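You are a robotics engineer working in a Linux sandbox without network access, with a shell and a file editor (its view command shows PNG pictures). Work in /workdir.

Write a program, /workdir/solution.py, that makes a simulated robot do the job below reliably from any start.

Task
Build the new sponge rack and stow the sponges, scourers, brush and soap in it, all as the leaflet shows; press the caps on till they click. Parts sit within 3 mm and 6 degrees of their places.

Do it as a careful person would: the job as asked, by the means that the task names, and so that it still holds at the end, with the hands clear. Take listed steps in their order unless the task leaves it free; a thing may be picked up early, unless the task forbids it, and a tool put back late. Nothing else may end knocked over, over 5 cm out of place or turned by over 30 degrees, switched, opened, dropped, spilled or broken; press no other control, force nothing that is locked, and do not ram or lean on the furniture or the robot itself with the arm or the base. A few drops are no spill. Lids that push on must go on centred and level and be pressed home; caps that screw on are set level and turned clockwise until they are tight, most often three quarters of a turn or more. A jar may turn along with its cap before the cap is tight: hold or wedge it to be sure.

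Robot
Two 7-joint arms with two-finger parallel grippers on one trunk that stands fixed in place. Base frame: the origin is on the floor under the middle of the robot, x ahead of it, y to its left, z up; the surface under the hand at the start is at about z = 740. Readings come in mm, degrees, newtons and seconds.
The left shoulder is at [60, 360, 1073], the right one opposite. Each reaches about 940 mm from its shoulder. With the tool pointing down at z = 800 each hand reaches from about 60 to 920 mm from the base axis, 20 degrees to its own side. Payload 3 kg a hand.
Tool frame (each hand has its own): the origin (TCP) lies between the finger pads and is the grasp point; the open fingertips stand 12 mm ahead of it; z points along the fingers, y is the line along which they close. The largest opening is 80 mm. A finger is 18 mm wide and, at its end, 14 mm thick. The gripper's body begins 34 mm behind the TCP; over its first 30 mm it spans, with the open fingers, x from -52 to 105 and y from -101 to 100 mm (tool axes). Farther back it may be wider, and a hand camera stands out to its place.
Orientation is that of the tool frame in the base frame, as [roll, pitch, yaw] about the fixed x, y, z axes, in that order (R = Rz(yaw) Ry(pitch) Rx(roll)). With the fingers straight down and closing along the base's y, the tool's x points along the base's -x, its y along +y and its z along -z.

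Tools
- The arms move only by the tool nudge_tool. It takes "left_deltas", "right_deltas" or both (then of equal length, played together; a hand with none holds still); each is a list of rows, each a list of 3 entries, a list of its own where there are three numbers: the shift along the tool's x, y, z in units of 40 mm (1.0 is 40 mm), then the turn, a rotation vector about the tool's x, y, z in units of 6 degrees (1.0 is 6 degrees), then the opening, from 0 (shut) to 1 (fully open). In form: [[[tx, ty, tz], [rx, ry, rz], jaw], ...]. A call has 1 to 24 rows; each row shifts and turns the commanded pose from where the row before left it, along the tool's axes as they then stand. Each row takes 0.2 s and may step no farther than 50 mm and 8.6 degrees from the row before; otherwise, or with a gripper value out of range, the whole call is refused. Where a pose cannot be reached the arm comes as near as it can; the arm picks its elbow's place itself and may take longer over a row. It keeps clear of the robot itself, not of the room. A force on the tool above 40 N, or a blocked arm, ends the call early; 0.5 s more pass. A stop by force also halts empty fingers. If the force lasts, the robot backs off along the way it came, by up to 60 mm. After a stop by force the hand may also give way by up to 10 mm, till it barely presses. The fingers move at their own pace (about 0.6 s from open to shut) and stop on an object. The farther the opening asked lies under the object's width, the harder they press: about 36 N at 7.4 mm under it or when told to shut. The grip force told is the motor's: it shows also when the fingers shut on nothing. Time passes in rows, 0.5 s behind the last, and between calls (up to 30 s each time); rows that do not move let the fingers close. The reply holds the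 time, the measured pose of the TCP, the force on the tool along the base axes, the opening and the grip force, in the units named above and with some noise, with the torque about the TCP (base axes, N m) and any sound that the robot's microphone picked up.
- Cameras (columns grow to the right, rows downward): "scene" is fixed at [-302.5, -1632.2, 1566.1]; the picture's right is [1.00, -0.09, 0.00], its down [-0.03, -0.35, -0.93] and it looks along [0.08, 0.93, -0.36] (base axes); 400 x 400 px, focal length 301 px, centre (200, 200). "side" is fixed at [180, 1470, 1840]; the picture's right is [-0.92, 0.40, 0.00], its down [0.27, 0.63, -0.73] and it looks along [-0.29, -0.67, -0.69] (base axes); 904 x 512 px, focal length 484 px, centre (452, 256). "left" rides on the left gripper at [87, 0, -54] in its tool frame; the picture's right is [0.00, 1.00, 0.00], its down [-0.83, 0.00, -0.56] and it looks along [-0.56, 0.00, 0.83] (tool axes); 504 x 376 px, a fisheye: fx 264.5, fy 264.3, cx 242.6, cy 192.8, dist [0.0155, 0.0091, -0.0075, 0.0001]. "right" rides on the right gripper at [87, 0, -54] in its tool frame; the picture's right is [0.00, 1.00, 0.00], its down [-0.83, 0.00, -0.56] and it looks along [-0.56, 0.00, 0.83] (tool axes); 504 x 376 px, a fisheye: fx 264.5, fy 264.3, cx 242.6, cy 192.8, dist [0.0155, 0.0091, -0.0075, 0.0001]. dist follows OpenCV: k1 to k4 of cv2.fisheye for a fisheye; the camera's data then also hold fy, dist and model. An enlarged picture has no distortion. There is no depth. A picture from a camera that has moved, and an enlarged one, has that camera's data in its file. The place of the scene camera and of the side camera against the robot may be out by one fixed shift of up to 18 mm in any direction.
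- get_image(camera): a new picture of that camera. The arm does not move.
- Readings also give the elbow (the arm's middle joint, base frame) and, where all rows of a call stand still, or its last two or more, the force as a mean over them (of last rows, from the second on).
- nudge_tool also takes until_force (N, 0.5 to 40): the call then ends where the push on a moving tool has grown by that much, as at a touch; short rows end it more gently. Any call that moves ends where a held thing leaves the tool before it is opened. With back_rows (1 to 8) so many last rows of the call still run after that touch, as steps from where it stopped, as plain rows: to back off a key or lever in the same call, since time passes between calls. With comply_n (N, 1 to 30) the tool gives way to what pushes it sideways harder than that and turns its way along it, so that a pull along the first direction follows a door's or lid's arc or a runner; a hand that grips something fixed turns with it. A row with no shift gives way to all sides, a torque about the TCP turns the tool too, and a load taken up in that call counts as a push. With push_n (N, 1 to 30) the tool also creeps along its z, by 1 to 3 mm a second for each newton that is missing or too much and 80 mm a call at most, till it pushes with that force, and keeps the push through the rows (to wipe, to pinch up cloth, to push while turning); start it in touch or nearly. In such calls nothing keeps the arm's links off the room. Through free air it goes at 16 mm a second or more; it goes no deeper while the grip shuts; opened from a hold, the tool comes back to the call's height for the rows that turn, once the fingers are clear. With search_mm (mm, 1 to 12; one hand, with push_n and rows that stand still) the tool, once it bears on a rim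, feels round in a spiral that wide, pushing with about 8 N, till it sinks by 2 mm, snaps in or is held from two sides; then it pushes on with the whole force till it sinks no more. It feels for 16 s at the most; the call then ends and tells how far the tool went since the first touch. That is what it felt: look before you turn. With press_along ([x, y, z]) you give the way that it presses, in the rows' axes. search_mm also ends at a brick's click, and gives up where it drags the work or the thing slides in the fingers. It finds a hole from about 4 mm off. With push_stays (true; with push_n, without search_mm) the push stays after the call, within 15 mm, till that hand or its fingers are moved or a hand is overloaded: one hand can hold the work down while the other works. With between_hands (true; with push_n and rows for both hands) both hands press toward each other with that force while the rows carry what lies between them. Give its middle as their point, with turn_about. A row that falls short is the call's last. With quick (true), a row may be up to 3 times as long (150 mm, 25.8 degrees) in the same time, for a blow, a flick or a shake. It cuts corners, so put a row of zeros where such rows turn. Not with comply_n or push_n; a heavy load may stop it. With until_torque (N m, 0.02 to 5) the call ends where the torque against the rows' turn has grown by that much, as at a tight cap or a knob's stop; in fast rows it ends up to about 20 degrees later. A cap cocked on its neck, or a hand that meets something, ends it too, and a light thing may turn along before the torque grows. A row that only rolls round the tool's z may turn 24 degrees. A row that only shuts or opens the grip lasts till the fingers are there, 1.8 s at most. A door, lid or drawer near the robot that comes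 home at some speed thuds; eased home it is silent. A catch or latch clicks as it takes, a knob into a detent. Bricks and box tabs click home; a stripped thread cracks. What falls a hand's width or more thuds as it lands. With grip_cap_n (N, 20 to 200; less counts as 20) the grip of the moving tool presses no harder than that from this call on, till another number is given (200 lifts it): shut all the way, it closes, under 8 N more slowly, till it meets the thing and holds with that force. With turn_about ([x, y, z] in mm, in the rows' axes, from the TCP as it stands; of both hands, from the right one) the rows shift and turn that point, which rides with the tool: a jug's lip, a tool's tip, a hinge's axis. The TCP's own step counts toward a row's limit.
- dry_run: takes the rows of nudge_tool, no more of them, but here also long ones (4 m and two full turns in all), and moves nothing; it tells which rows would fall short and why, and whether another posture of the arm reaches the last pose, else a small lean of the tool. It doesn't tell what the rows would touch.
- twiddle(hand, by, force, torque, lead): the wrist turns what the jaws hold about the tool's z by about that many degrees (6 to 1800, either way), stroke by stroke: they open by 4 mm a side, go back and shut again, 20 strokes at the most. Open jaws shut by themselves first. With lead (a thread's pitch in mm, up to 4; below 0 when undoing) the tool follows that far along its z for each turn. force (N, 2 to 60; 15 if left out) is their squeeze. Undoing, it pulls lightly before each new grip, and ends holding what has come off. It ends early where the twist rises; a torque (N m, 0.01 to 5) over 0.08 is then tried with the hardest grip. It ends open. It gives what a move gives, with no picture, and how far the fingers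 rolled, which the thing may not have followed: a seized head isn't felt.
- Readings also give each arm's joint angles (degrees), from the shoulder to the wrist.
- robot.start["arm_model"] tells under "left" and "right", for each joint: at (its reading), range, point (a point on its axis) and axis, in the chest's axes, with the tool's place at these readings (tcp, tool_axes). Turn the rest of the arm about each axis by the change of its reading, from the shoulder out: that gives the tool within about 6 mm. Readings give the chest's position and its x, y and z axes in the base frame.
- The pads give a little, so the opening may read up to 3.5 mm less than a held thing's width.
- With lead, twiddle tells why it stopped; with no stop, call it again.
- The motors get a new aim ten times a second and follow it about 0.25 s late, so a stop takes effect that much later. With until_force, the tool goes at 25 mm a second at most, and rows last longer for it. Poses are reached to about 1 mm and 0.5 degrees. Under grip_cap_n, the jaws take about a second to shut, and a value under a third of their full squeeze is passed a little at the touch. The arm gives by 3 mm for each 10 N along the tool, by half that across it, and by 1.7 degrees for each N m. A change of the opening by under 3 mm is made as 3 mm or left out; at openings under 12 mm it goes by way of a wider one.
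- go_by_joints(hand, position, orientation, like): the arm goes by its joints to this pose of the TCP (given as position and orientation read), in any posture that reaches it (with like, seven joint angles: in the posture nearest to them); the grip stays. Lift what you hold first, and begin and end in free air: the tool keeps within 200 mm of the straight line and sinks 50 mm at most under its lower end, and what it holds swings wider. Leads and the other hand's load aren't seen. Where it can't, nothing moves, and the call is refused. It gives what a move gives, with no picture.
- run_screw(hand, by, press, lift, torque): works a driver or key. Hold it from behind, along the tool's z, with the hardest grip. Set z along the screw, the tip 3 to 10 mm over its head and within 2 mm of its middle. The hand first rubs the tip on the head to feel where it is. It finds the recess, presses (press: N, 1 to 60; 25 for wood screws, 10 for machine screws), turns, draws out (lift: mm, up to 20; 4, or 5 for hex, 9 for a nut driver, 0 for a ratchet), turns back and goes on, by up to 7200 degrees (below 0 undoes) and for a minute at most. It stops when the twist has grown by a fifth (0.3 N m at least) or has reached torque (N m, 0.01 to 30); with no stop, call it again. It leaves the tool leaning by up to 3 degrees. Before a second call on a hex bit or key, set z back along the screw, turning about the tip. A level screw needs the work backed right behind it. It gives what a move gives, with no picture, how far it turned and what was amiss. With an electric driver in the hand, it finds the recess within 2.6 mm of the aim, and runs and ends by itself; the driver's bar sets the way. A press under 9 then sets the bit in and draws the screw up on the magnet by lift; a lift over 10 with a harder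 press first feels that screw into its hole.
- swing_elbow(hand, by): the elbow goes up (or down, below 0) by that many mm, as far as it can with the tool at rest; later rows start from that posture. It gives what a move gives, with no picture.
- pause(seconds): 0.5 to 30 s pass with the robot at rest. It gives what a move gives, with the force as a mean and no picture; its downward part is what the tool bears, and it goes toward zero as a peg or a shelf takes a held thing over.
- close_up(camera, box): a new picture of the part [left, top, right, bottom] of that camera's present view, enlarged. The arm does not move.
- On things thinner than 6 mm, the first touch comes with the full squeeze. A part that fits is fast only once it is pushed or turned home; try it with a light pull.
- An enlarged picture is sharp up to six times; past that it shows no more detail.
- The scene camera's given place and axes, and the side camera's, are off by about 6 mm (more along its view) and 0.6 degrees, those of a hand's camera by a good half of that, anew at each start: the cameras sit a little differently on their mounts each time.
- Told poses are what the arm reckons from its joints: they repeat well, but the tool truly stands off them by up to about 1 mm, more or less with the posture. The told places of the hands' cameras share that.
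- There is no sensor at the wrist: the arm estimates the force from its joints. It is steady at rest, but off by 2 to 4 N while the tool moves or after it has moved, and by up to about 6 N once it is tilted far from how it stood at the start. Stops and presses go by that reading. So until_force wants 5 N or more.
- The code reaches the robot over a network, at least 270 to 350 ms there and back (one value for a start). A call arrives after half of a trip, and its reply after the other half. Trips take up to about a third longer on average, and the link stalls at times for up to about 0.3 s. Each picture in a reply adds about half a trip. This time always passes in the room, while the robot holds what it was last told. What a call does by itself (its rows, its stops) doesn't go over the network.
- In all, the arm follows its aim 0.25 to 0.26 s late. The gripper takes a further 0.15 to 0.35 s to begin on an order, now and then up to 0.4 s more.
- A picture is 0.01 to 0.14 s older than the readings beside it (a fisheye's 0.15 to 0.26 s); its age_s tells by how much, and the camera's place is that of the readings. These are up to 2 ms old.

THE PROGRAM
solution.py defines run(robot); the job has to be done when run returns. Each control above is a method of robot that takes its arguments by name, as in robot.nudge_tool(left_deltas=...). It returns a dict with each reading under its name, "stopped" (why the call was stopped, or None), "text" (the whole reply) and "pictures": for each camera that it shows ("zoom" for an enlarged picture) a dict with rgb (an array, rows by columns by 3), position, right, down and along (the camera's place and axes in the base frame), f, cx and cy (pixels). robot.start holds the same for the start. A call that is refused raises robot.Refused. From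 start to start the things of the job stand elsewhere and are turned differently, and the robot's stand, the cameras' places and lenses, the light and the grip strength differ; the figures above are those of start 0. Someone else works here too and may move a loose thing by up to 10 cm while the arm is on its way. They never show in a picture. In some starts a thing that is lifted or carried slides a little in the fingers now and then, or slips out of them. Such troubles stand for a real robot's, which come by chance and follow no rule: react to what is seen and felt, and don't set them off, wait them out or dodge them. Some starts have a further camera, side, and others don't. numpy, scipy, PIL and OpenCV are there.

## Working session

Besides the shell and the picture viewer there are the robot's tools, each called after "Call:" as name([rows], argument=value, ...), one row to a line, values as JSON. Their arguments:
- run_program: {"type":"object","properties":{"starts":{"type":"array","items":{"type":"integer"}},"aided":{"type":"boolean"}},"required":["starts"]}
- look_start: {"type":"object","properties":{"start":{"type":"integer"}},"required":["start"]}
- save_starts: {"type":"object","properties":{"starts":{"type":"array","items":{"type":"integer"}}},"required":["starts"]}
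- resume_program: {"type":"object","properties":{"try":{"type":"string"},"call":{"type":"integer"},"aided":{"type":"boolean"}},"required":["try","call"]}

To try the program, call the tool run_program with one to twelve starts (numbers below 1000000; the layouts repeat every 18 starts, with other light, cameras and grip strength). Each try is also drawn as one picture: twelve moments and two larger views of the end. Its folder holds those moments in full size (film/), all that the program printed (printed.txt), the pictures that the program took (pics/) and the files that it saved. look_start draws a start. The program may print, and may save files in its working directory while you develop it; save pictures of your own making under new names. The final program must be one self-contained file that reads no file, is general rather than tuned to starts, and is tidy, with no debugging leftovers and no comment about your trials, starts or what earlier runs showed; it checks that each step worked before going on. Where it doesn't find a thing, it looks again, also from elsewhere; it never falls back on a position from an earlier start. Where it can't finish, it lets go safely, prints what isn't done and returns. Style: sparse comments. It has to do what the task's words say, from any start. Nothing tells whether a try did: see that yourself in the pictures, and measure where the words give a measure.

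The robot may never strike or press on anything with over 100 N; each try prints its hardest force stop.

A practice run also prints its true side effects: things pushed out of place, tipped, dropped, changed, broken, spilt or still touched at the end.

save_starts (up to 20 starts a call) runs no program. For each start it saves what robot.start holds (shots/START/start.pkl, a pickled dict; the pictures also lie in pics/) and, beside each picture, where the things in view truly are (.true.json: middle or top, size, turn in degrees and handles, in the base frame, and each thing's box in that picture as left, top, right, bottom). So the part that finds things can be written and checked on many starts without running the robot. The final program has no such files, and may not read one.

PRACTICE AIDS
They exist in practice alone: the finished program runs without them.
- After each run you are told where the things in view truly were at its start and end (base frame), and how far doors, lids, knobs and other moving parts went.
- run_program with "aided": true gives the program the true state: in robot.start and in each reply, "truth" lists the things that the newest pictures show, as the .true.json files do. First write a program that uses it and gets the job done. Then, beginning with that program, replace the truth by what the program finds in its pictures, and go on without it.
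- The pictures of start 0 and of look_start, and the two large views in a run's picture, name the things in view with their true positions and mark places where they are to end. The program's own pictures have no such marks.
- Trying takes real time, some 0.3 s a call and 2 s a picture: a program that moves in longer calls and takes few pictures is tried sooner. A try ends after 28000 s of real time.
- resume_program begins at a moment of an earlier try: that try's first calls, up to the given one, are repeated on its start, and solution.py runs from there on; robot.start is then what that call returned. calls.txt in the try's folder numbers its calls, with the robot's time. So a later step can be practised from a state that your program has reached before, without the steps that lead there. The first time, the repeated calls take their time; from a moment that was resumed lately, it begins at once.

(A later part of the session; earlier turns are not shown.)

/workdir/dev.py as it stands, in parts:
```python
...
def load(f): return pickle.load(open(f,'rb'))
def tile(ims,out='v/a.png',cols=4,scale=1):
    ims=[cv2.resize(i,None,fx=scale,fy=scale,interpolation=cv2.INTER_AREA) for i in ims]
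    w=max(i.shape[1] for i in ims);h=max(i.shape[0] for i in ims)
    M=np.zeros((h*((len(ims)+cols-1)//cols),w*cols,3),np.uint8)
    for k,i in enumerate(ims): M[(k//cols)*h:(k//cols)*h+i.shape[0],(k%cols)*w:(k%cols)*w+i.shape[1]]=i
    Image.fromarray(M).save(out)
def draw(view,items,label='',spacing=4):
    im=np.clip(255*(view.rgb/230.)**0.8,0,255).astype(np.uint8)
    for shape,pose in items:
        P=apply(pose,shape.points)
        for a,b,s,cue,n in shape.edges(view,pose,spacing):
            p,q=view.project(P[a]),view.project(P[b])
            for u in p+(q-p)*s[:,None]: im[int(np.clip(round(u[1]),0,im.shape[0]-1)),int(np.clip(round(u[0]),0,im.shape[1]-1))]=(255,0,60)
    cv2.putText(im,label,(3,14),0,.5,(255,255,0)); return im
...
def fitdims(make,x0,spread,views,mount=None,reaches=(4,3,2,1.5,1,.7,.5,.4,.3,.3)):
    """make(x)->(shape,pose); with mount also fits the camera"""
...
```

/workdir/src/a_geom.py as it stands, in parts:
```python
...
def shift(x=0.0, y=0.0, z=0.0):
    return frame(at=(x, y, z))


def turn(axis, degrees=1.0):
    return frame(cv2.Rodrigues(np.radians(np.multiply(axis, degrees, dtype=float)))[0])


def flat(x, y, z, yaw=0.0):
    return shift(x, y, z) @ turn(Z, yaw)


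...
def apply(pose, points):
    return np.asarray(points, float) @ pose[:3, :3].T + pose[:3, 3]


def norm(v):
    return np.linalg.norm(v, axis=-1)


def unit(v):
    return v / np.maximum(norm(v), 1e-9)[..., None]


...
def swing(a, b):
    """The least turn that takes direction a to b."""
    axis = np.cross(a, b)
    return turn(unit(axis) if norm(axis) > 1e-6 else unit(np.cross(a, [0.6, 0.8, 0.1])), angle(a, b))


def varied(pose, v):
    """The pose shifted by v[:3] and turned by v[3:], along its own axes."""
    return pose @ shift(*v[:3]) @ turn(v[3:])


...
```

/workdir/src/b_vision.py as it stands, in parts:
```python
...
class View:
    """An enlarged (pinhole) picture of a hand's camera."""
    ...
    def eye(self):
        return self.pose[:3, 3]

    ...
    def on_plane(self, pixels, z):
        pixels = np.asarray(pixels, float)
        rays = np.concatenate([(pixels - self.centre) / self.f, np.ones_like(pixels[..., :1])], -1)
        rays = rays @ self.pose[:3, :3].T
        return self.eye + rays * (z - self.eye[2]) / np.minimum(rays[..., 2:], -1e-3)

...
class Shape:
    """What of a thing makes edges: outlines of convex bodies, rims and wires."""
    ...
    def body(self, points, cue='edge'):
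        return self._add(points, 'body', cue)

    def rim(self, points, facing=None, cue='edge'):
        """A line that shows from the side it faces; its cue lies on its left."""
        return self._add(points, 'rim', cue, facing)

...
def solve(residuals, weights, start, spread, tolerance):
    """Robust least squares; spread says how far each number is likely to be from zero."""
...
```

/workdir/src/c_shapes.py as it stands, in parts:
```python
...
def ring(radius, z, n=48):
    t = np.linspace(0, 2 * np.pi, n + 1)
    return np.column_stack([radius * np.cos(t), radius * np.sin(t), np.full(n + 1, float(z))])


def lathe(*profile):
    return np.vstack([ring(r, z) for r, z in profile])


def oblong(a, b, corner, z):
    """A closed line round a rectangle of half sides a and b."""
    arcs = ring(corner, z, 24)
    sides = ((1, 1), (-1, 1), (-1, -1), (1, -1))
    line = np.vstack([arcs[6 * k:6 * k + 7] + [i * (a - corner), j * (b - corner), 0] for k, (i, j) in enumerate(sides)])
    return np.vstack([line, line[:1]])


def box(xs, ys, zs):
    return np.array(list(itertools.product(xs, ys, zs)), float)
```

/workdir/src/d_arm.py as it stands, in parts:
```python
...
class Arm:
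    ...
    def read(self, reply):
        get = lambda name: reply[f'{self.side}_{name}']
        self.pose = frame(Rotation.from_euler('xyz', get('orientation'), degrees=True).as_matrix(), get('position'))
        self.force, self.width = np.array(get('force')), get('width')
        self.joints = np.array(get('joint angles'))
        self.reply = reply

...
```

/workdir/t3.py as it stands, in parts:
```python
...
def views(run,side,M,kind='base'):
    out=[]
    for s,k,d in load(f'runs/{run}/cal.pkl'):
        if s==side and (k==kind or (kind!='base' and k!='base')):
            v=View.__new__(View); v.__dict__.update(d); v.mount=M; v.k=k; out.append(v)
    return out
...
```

Call:
run_program(starts=[0,13], aided=true)

```text
start 0: the program ran to its end; ended at 38 s after 15 calls; force stops 0; side effects: none; picture: runs/010_start0/film.png
truly, at the start (base frame, mm): rack base middle [569.0, 144.0, 753.0], turned -86.0 degrees; drip pan middle [357.0, 83.0, 758.0], turned 89.0 degrees; sponge basket middle [481.0, 395.0, 765.0], turned -3.0 degrees; brush basket middle [458.0, 589.0, 764.0], turned -164.0 degrees; short post middle [456.0, 195.0, 786.0], turned -90.0 degrees; tall post middle [456.0, 255.0, 804.0], turned -90.0 degrees; short post middle [456.0, 105.0, 786.0], turned -90.0 degrees; tall post middle [456.0, 45.0, 804.0], turned -90.0 degrees; yellow dish sponge middle [450.0, -100.0, 764.0], turned -87.0 degrees; green dish sponge middle [540.0, -220.0, 764.0], turned -92.0 degrees; red dish sponge middle [450.0, -220.0, 762.0], turned -88.0 degrees; blue dish sponge middle [540.0, -100.0, 761.0], turned -93.0 degrees; soap dispenser middle [688.0, -190.0, 791.0], turned 93.0 degrees; pot brush middle [326.0, -251.0,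 773.0], turned 157.0 degrees; wire scourer middle [622.0, -66.0, 767.0], turned -147.0 degrees; wire scourer middle [715.0, -111.0, 757.0], turned -147.0 degrees
truly, at the end (base frame, mm): rack base middle [569.0, 144.0, 753.0], turned -86.0 degrees; drip pan middle [357.0, 83.0, 758.0], turned 89.0 degrees; sponge basket middle [481.0, 395.0, 765.0], turned -3.0 degrees; brush basket middle [458.0, 589.0, 764.0], turned -164.0 degrees; short post middle [456.0, 195.0, 786.0], turned -90.0 degrees; tall post middle [456.0, 255.0, 804.0], turned -90.0 degrees; short post middle [456.0, 105.0, 786.0], turned -90.0 degrees; tall post middle [456.0, 45.0, 804.0], turned -90.0 degrees; yellow dish sponge middle [450.0, -100.0, 764.0], turned -87.0 degrees; green dish sponge middle [540.0, -220.0, 764.0], turned -92.0 degrees; red dish sponge middle [450.0, -220.0, 762.0], turned -88.0 degrees; blue dish sponge middle [540.0, -100.0, 761.0], turned -93.0 degrees; soap dispenser middle [688.0, -190.0, 791.0], turned 93.0 degrees; pot brush middle [326.0, -251.0, 773.0], turned 157.0 degrees; wire scourer middle [622.0, -66.0, 767.0], turned -147.0 degrees; wire scourer middle [715.0, -111.0, 757.0], turned -147.0 degrees

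start 13: the program ran to its end; ended at 32 s after 11 calls; force stops 0; side effects: none; picture: runs/010_start13/film.png
truly, at the start (base frame, mm): rack base middle [630.0, 113.0, 753.0], turned -89.0 degrees; drip pan middle [433.0, 109.0, 758.0], turned -92.0 degrees; sponge basket middle [570.0, 347.0, 765.0], turned 0.0 degrees; brush basket middle [596.0, 538.0, 765.0], turned 35.0 degrees; short post middle [508.0, 152.0, 786.0], turned -92.0 degrees; tall post middle [510.0, 212.0, 804.0], turned -92.0 degrees; short post middle [505.0, 62.0, 786.0], turned -92.0 degrees; tall post middle [503.0, 2.0, 804.0], turned -92.0 degrees; yellow dish sponge middle [475.0, -172.0, 764.0], turned 159.0 degrees; green dish sponge middle [590.0, -270.0, 764.0], turned -92.0 degrees; red dish sponge middle [435.0, -274.0, 762.0], turned -174.0 degrees; blue dish sponge middle [590.0, -150.0, 761.0], turned -93.0 degrees; soap dispenser middle [743.0, -153.0, 791.0], turned 120.0 degrees; pot brush middle [376.0, -202.0, 773.0], turned 150.0 degrees; wire scourer middle [672.0, -226.0, 767.0], turned -94.0 degrees; wire scourer middle [750.0, -300.0, 757.0], turned 147.0 degrees
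truly, at the end (base frame, mm): rack base middle [630.0, 113.0, 753.0], turned -89.0 degrees; drip pan middle [433.0, 109.0, 758.0], turned -92.0 degrees; sponge basket middle [570.0, 347.0, 765.0], turned 0.0 degrees; brush basket middle [596.0, 538.0, 765.0], turned 35.0 degrees; short post middle [508.0, 152.0, 786.0], turned -92.0 degrees; tall post middle [510.0, 212.0, 804.0], turned -92.0 degrees; short post middle [505.0, 62.0, 786.0], turned -92.0 degrees; tall post middle [503.0, 2.0, 804.0], turned -92.0 degrees; yellow dish sponge middle [475.0, -172.0, 764.0], turned 159.0 degrees; green dish sponge middle [590.0, -270.0, 764.0], turned -92.0 degrees; red dish sponge middle [435.0, -274.0, 762.0], turned -174.0 degrees; blue dish sponge middle [590.0, -150.0, 761.0], turned -93.0 degrees; soap dispenser middle [743.0, -153.0, 791.0], turned 120.0 degrees; pot brush middle [376.0, -202.0, 773.0], turned 150.0 degrees; wire scourer middle [672.0, -226.0, 767.0], turned -94.0 degrees; wire scourer middle [750.0, -300.0, 757.0], turned 147.0 degrees
no route
no route
```

```bash
cd /workdir; cat > /tmp/a.py <<'E'
exec(open('t3.py').read().split("if __name__")[0])
ims=[]
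for run in('010_start0','010_start13'):
  for side in('left','right'):
    for v in views(run,side,np.eye(4)): ims.append(draw(v,[],run+side))
tile(ims,cols=3)
E
python /tmp/a.py
```

```text
(no output)
```

View /workdir/v/a.png

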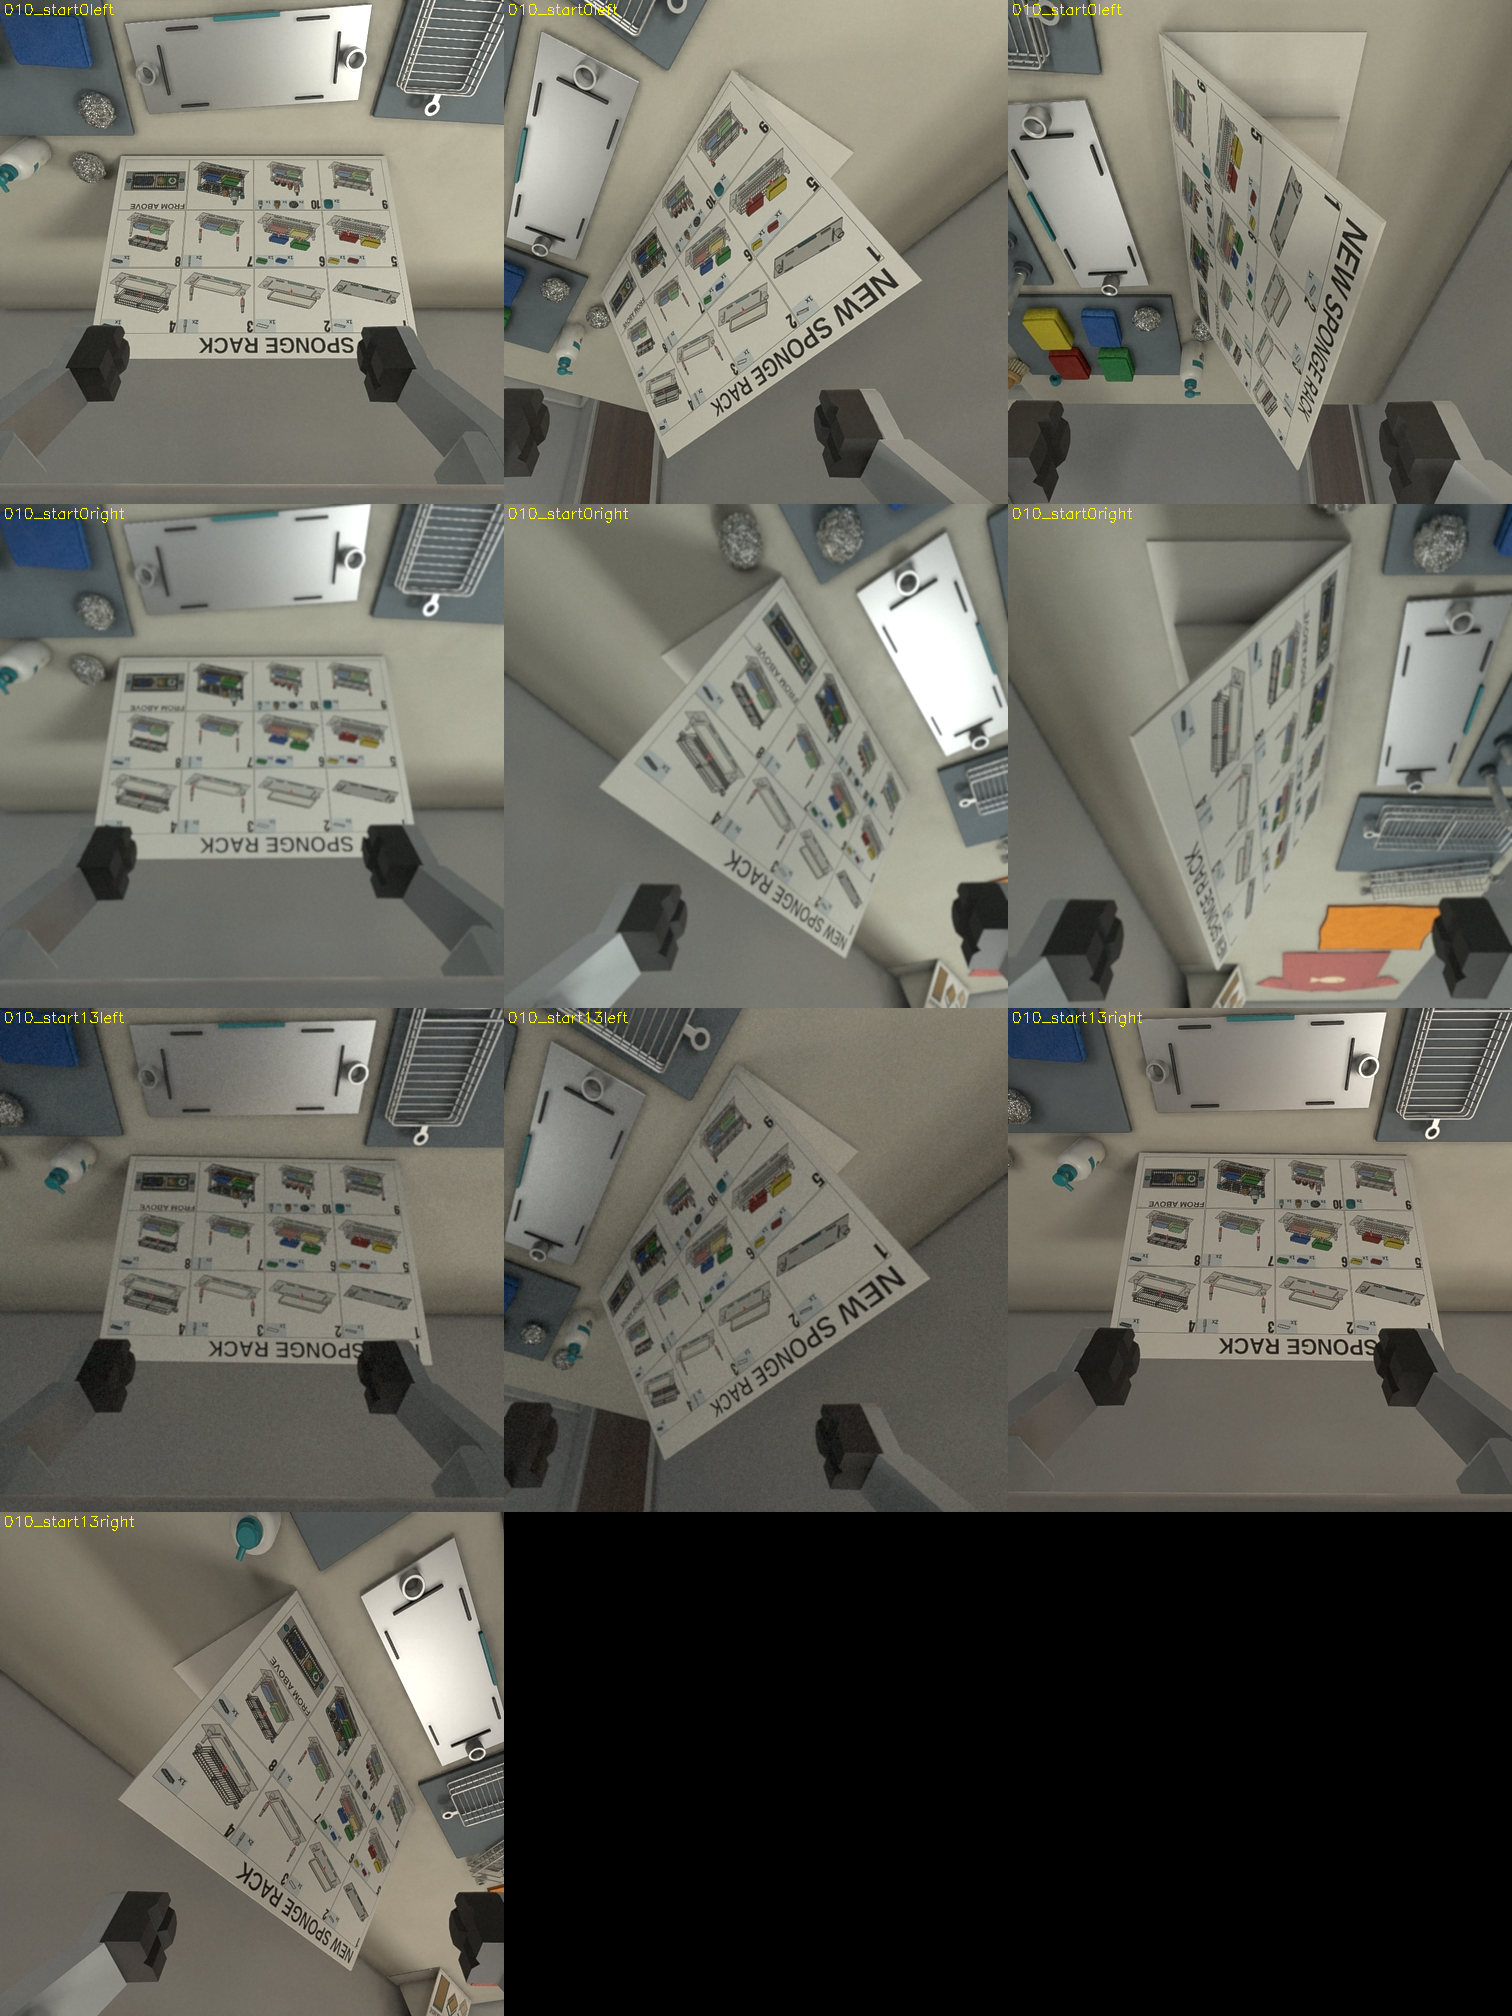

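```bash
cd /workdir; cat > /tmp/a.py <<'E'
exec(open('t3.py').read().split("if __name__")[0])
np.set_printoptions(suppress=True)
V=views('010_start0','left',varied(np.eye(4),[2.71,0.51,-7.19,0.03,0.16,-0.28]))+views('010_start0','right',varied(np.eye(4),[0.25,0.34,-8.36,-0.88,0.14,0.23]))
def tri(obs):
    A=np.zeros((3,3));b=np.zeros(3)
    for k,u in obs:
        d=unit(V[k].on_plane(u,700)-V[k].eye); P=np.eye(3)-np.outer(d,d); A+=P; b+=P@V[k].eye
    return np.linalg.solve(A,b).round(1)
print(tri([(0,(384,156)),(1,(229,71)),(2,(153,34))]),tri([(0,(120,156)),(4,(277,74)),(5,(342,38))]),tri([(1,(417,280)),(2,(377,218))]),tri([(1,(163,458)),(2,(290,469)),(4,(96,283))]))
print('foot',V[2].on_plane((358,32),742).round(), V[5].on_plane((140,36),742).round())
def leaf(x):
    px,py,yaw,lean,w,h,z0,gx,g0,g1=x
    T=turn(X,lean); s=Shape()
    s.rim(apply(T,np.array([[-w,0,0],[w,0,0],[w,h,0],[-w,h,0],[-w,0,0]])))
    for k in np.linspace(-gx,gx,5): s.body(apply(T,box((k-.5,k+.5),(g0,g1),(0,))),'dark')
    for k in np.linspace(g0,g1,4): s.body(apply(T,box((-gx,gx),(k-.5,k+.5),(0,))),'dark')
    return s,flat(px,py,740+z0,yaw)
x=fitdims(leaf,[699,150,-90,50,185,290,5,178,10,255],[3,3,1,3,3,10,2,3,3,10],V,reaches=(12,12,10,8,8,6,4,3,2,1.5,1,1,.7)); print(x.round(1))
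tile([draw(v,[leaf(x)]) for v in V[:3]],cols=3)
E
python /tmp/a.py
```

```text
[699.8 359.7 743.7] [699.3 -59.6 747.1] [ 851.   361.8 1002.2] [ 850.8  -60.  1004.5]
foot [890. 361. 742.] [888. -61. 742.]
rms 1.44 inl 0.13 mount [0. 0. 0. 0. 0. 0.]
[698.2 149.6 -89.8  52.  185.9 288.5   6.3 178.6  -0.3 263. ]
```

View /workdir/v/a.png

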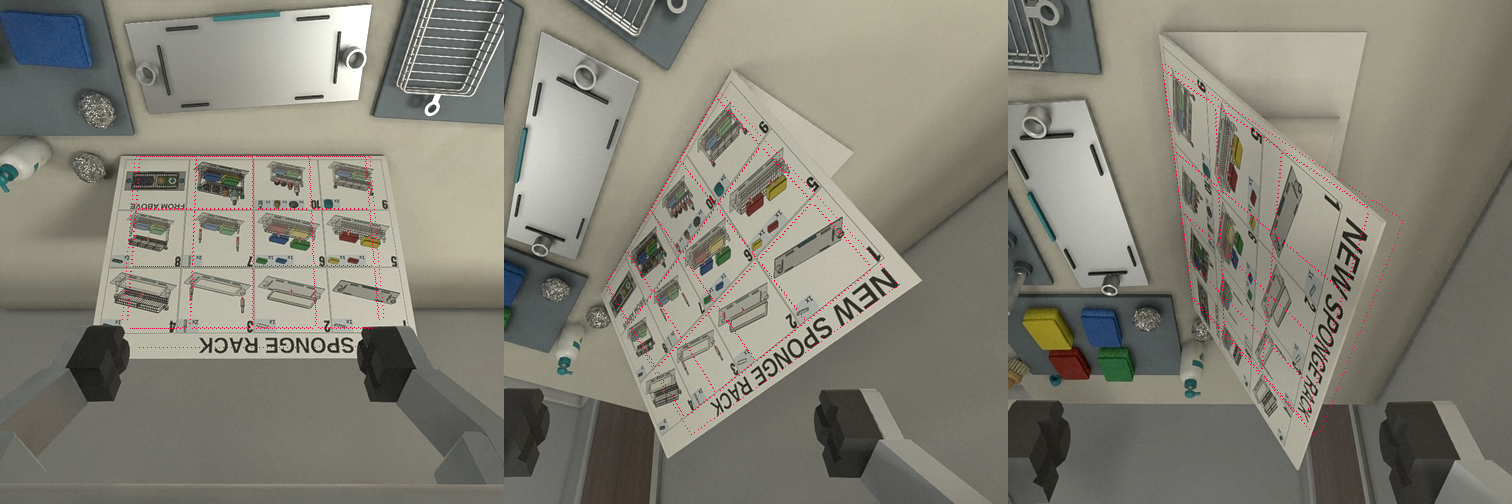

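```bash
cd /workdir; sed -i 's/\[699,150,-90,50,185,290,5,178,10,255\],\[3,3,1,3,3,10,2,3,3,10\],V,reaches=(12,12,10,8,8,6,4,3,2,1.5,1,1,.7)/[699,150,-90,60,210,297,6,202,8,265],[3,3,1,1,1,2,2,3,3,10],V,reaches=(8,8,6,4,3,2,1.5,1,1,.7)/' /tmp/a.py; python /tmp/a.py
```

```text
[699.8 359.7 743.7] [699.3 -59.6 747.1] [ 851.   361.8 1002.2] [ 850.8  -60.  1004.5]
foot [890. 361. 742.] [888. -61. 742.]
rms 1.317 inl 0.18 mount [0. 0. 0. 0. 0. 0.]
[698.1 150.9 -89.9  59.4 211.  299.7   6.9 200.4   1.2 268.2]
```

View /workdir/v/a.png

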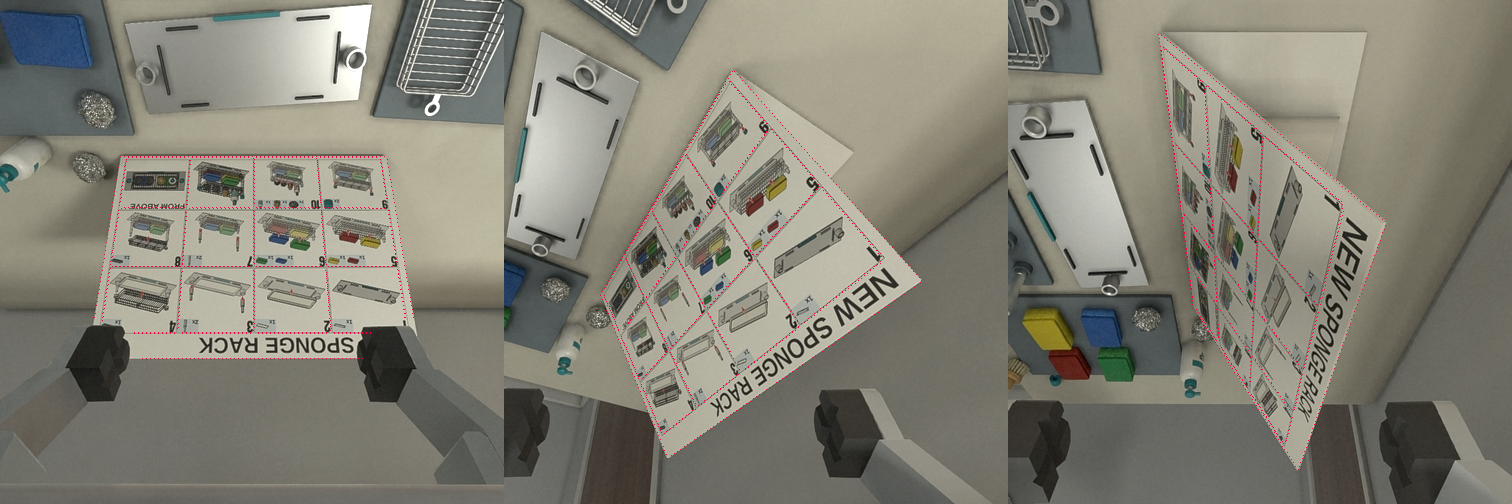

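```bash
cd /workdir; cat > /tmp/a.py <<'E'
exec(open('dev.py').read())
np.set_printoptions(suppress=True)
M=varied(np.eye(4),[2.71,0.51,-7.19,0.03,0.16,-0.28])
VV=lambda ns,M=M:[View(load(f'runs/{f}.pkl'),M) for f in ns]
def wire(a,b,r):
    a,b=np.array(a,float),np.array(b,float)
    return apply(shift(*a)@swing(Z,b-a),np.vstack([ring(r,0,8),ring(r,norm(b-a),8)]))
def basket(x):
    px,py,yaw,zt,zb,zd1,zd2=x[:7]
    s=Shape()
    for i in(1,-1):
        s.body(lathe((9.5,zb),(9.5,zt))+[i*134,0,0]).rim(ring(5.5,zt)+[i*134,0,0],Z)
        for a,b,z,r in x[7:].reshape(-1,4):
            s.body(wire((6-a,i*b,z),(a-6,i*b,z),r),'light').body(wire((i*a,6-b,z),(i*a,b-6,z),r),'light')
    for z in (zd1,zd2): s.body(wire((0,-40,z),(0,40,z),1.2),'light')
    return s,flat(px,py,750,yaw)
V=VV(['005_start0/'+n for n in 'sb1 sb2 sbs1 sbs2 sb sbs'.split()])
x=fitdims(basket,[481.2,394.7,-3,29.5,16,28.6,15, 115.8,46.1,28.6,1.45, 113,43.5,15,1.2, 110.5,41,1.5,1.2],[2,2,1,1,1,2,2]+[1,1,1,.2]*3,V,reaches=(1.5,1.5,1,1,.7,.7,.5,.4,.3)); print('basket',x.round(2)); ims=[draw(v,[basket(x)]) for v in V[:4]+V[5:]]
def pan(x):
    px,py,yaw,a,b,c,t,d=x
    return Shape().body(np.vstack([oblong(a,b,c,16),oblong(a-d,b-d,c-1,1)])).rim(oblong(a-t,b-t,c-t,16),Z),flat(px,py,750,yaw)
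V=VV(['005_start0/pan','005_start0/posts','006_start0/L1','005_start0/postsR']); x=fitdims(pan,[357,83,89,110,42,9,2,2],[2,2,1,1,1,2,1,2],V,reaches=(3,2,2,1.5,1,.7,.5,.4)); print('pan',x.round(2)); ims+=[draw(V[0],[pan(x)])]
tile(ims,cols=3,scale=1.25)
E
python /tmp/a.py; cat runs/010_start0/calls.txt | head -5; ls runs/010_start0 runs/010_start0/pics
```

```text
rms 0.412 inl 0.45 mount [0. 0. 0. 0. 0. 0.]
basket [480.81 395.9   -3.05  29.8   16.24  28.59  14.98 115.99  46.14  29.15
   1.19 112.7   44.13  14.77   0.95 111.18  42.     2.33   1.31]
rms 0.453 inl 0.68 mount [0. 0. 0. 0. 0. 0.]
pan [356.6   83.32  88.86 110.83  42.27   8.62   0.05   2.19]
1 4.9 s nudge_tool
2 7.7 s nudge_tool
3 8.0 s close_up
4 11.2 s nudge_tool
5 11.5 s close_up
runs/010_start0:
cal.pkl
calls.txt
film
film.png
pics
printed.txt
solution.py

runs/010_start0/pics:
000_left.json
000_left.png
000_right.json
000_right.png
000_scene.json
000_scene.png
000_side.json
000_side.png
004_zoom.json
004_zoom.png
006_zoom.json
006_zoom.png
009_zoom.json
009_zoom.png
016_zoom.json
016_zoom.png
018_zoom.json
018_zoom.png
021_zoom.json
021_zoom.png
```

View /workdir/v/a.png

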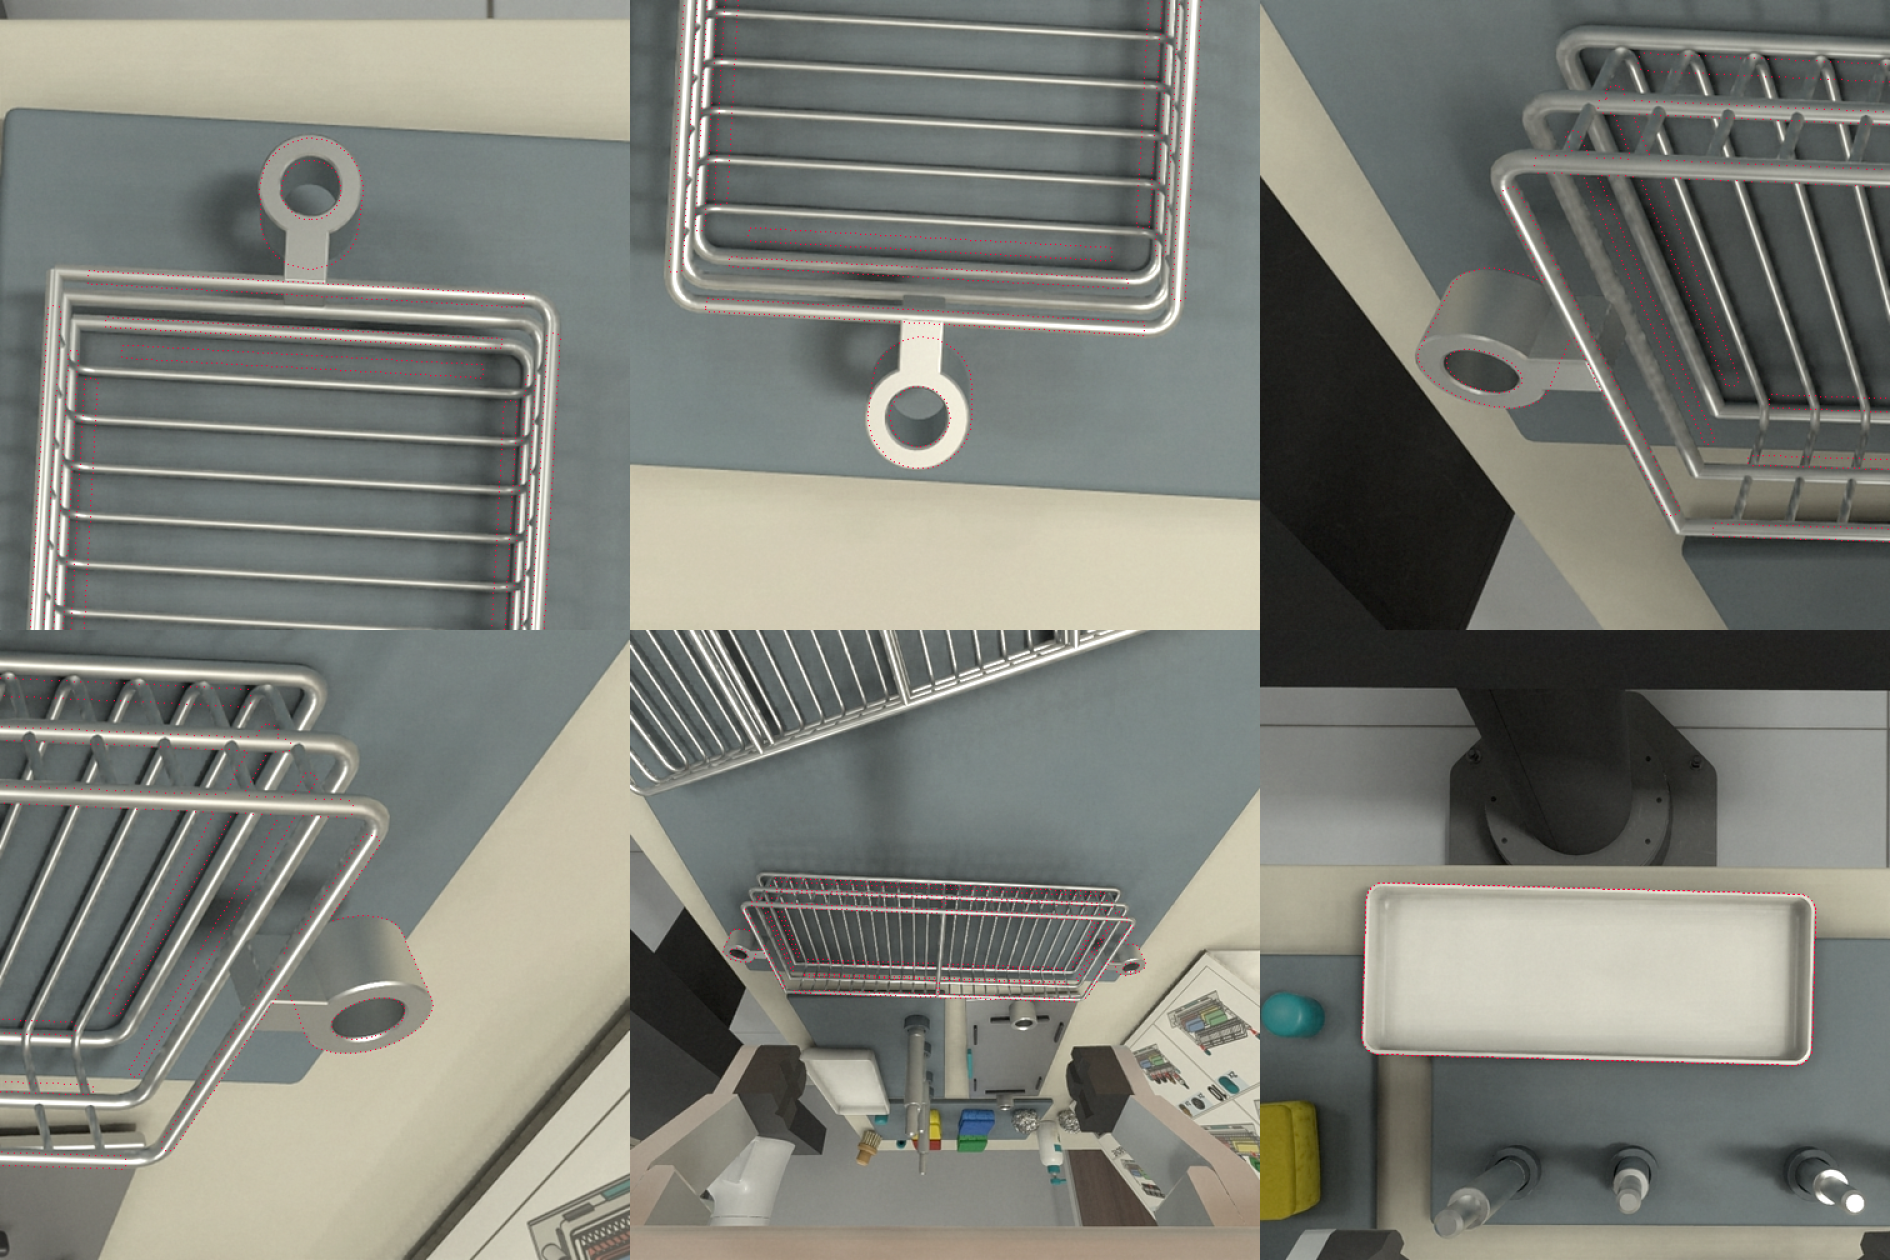

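```bash
cd /workdir; sed -i 's/115.8,46.1,28.6,1.45, 113,43.5,15,1.2, 110.5,41,1.5,1.2/116,46,28.5,1.5, 116,46,15,1.4, 116,46,1.5,1.4/; s/\[481.2,394.7,-3,/[480.8,395.9,-3,/' /tmp/a.py; sed -i 's/tile(ims,cols=3,scale=1.25)/tile([ims[k] for k in (0,2,3)],cols=3)/' /tmp/a.py; python /tmp/a.py
```

```text
rms 0.331 inl 0.65 mount [0. 0. 0. 0. 0. 0.]
basket [480.6  395.6   -3.04  29.8   16.12  28.6   15.   116.    45.9   28.6
   1.19 116.07  46.41  16.57   1.25 116.16  46.64   1.96   1.49]
rms 0.453 inl 0.68 mount [0. 0. 0. 0. 0. 0.]
pan [356.6   83.32  88.86 110.83  42.27   8.62   0.05   2.19]
```

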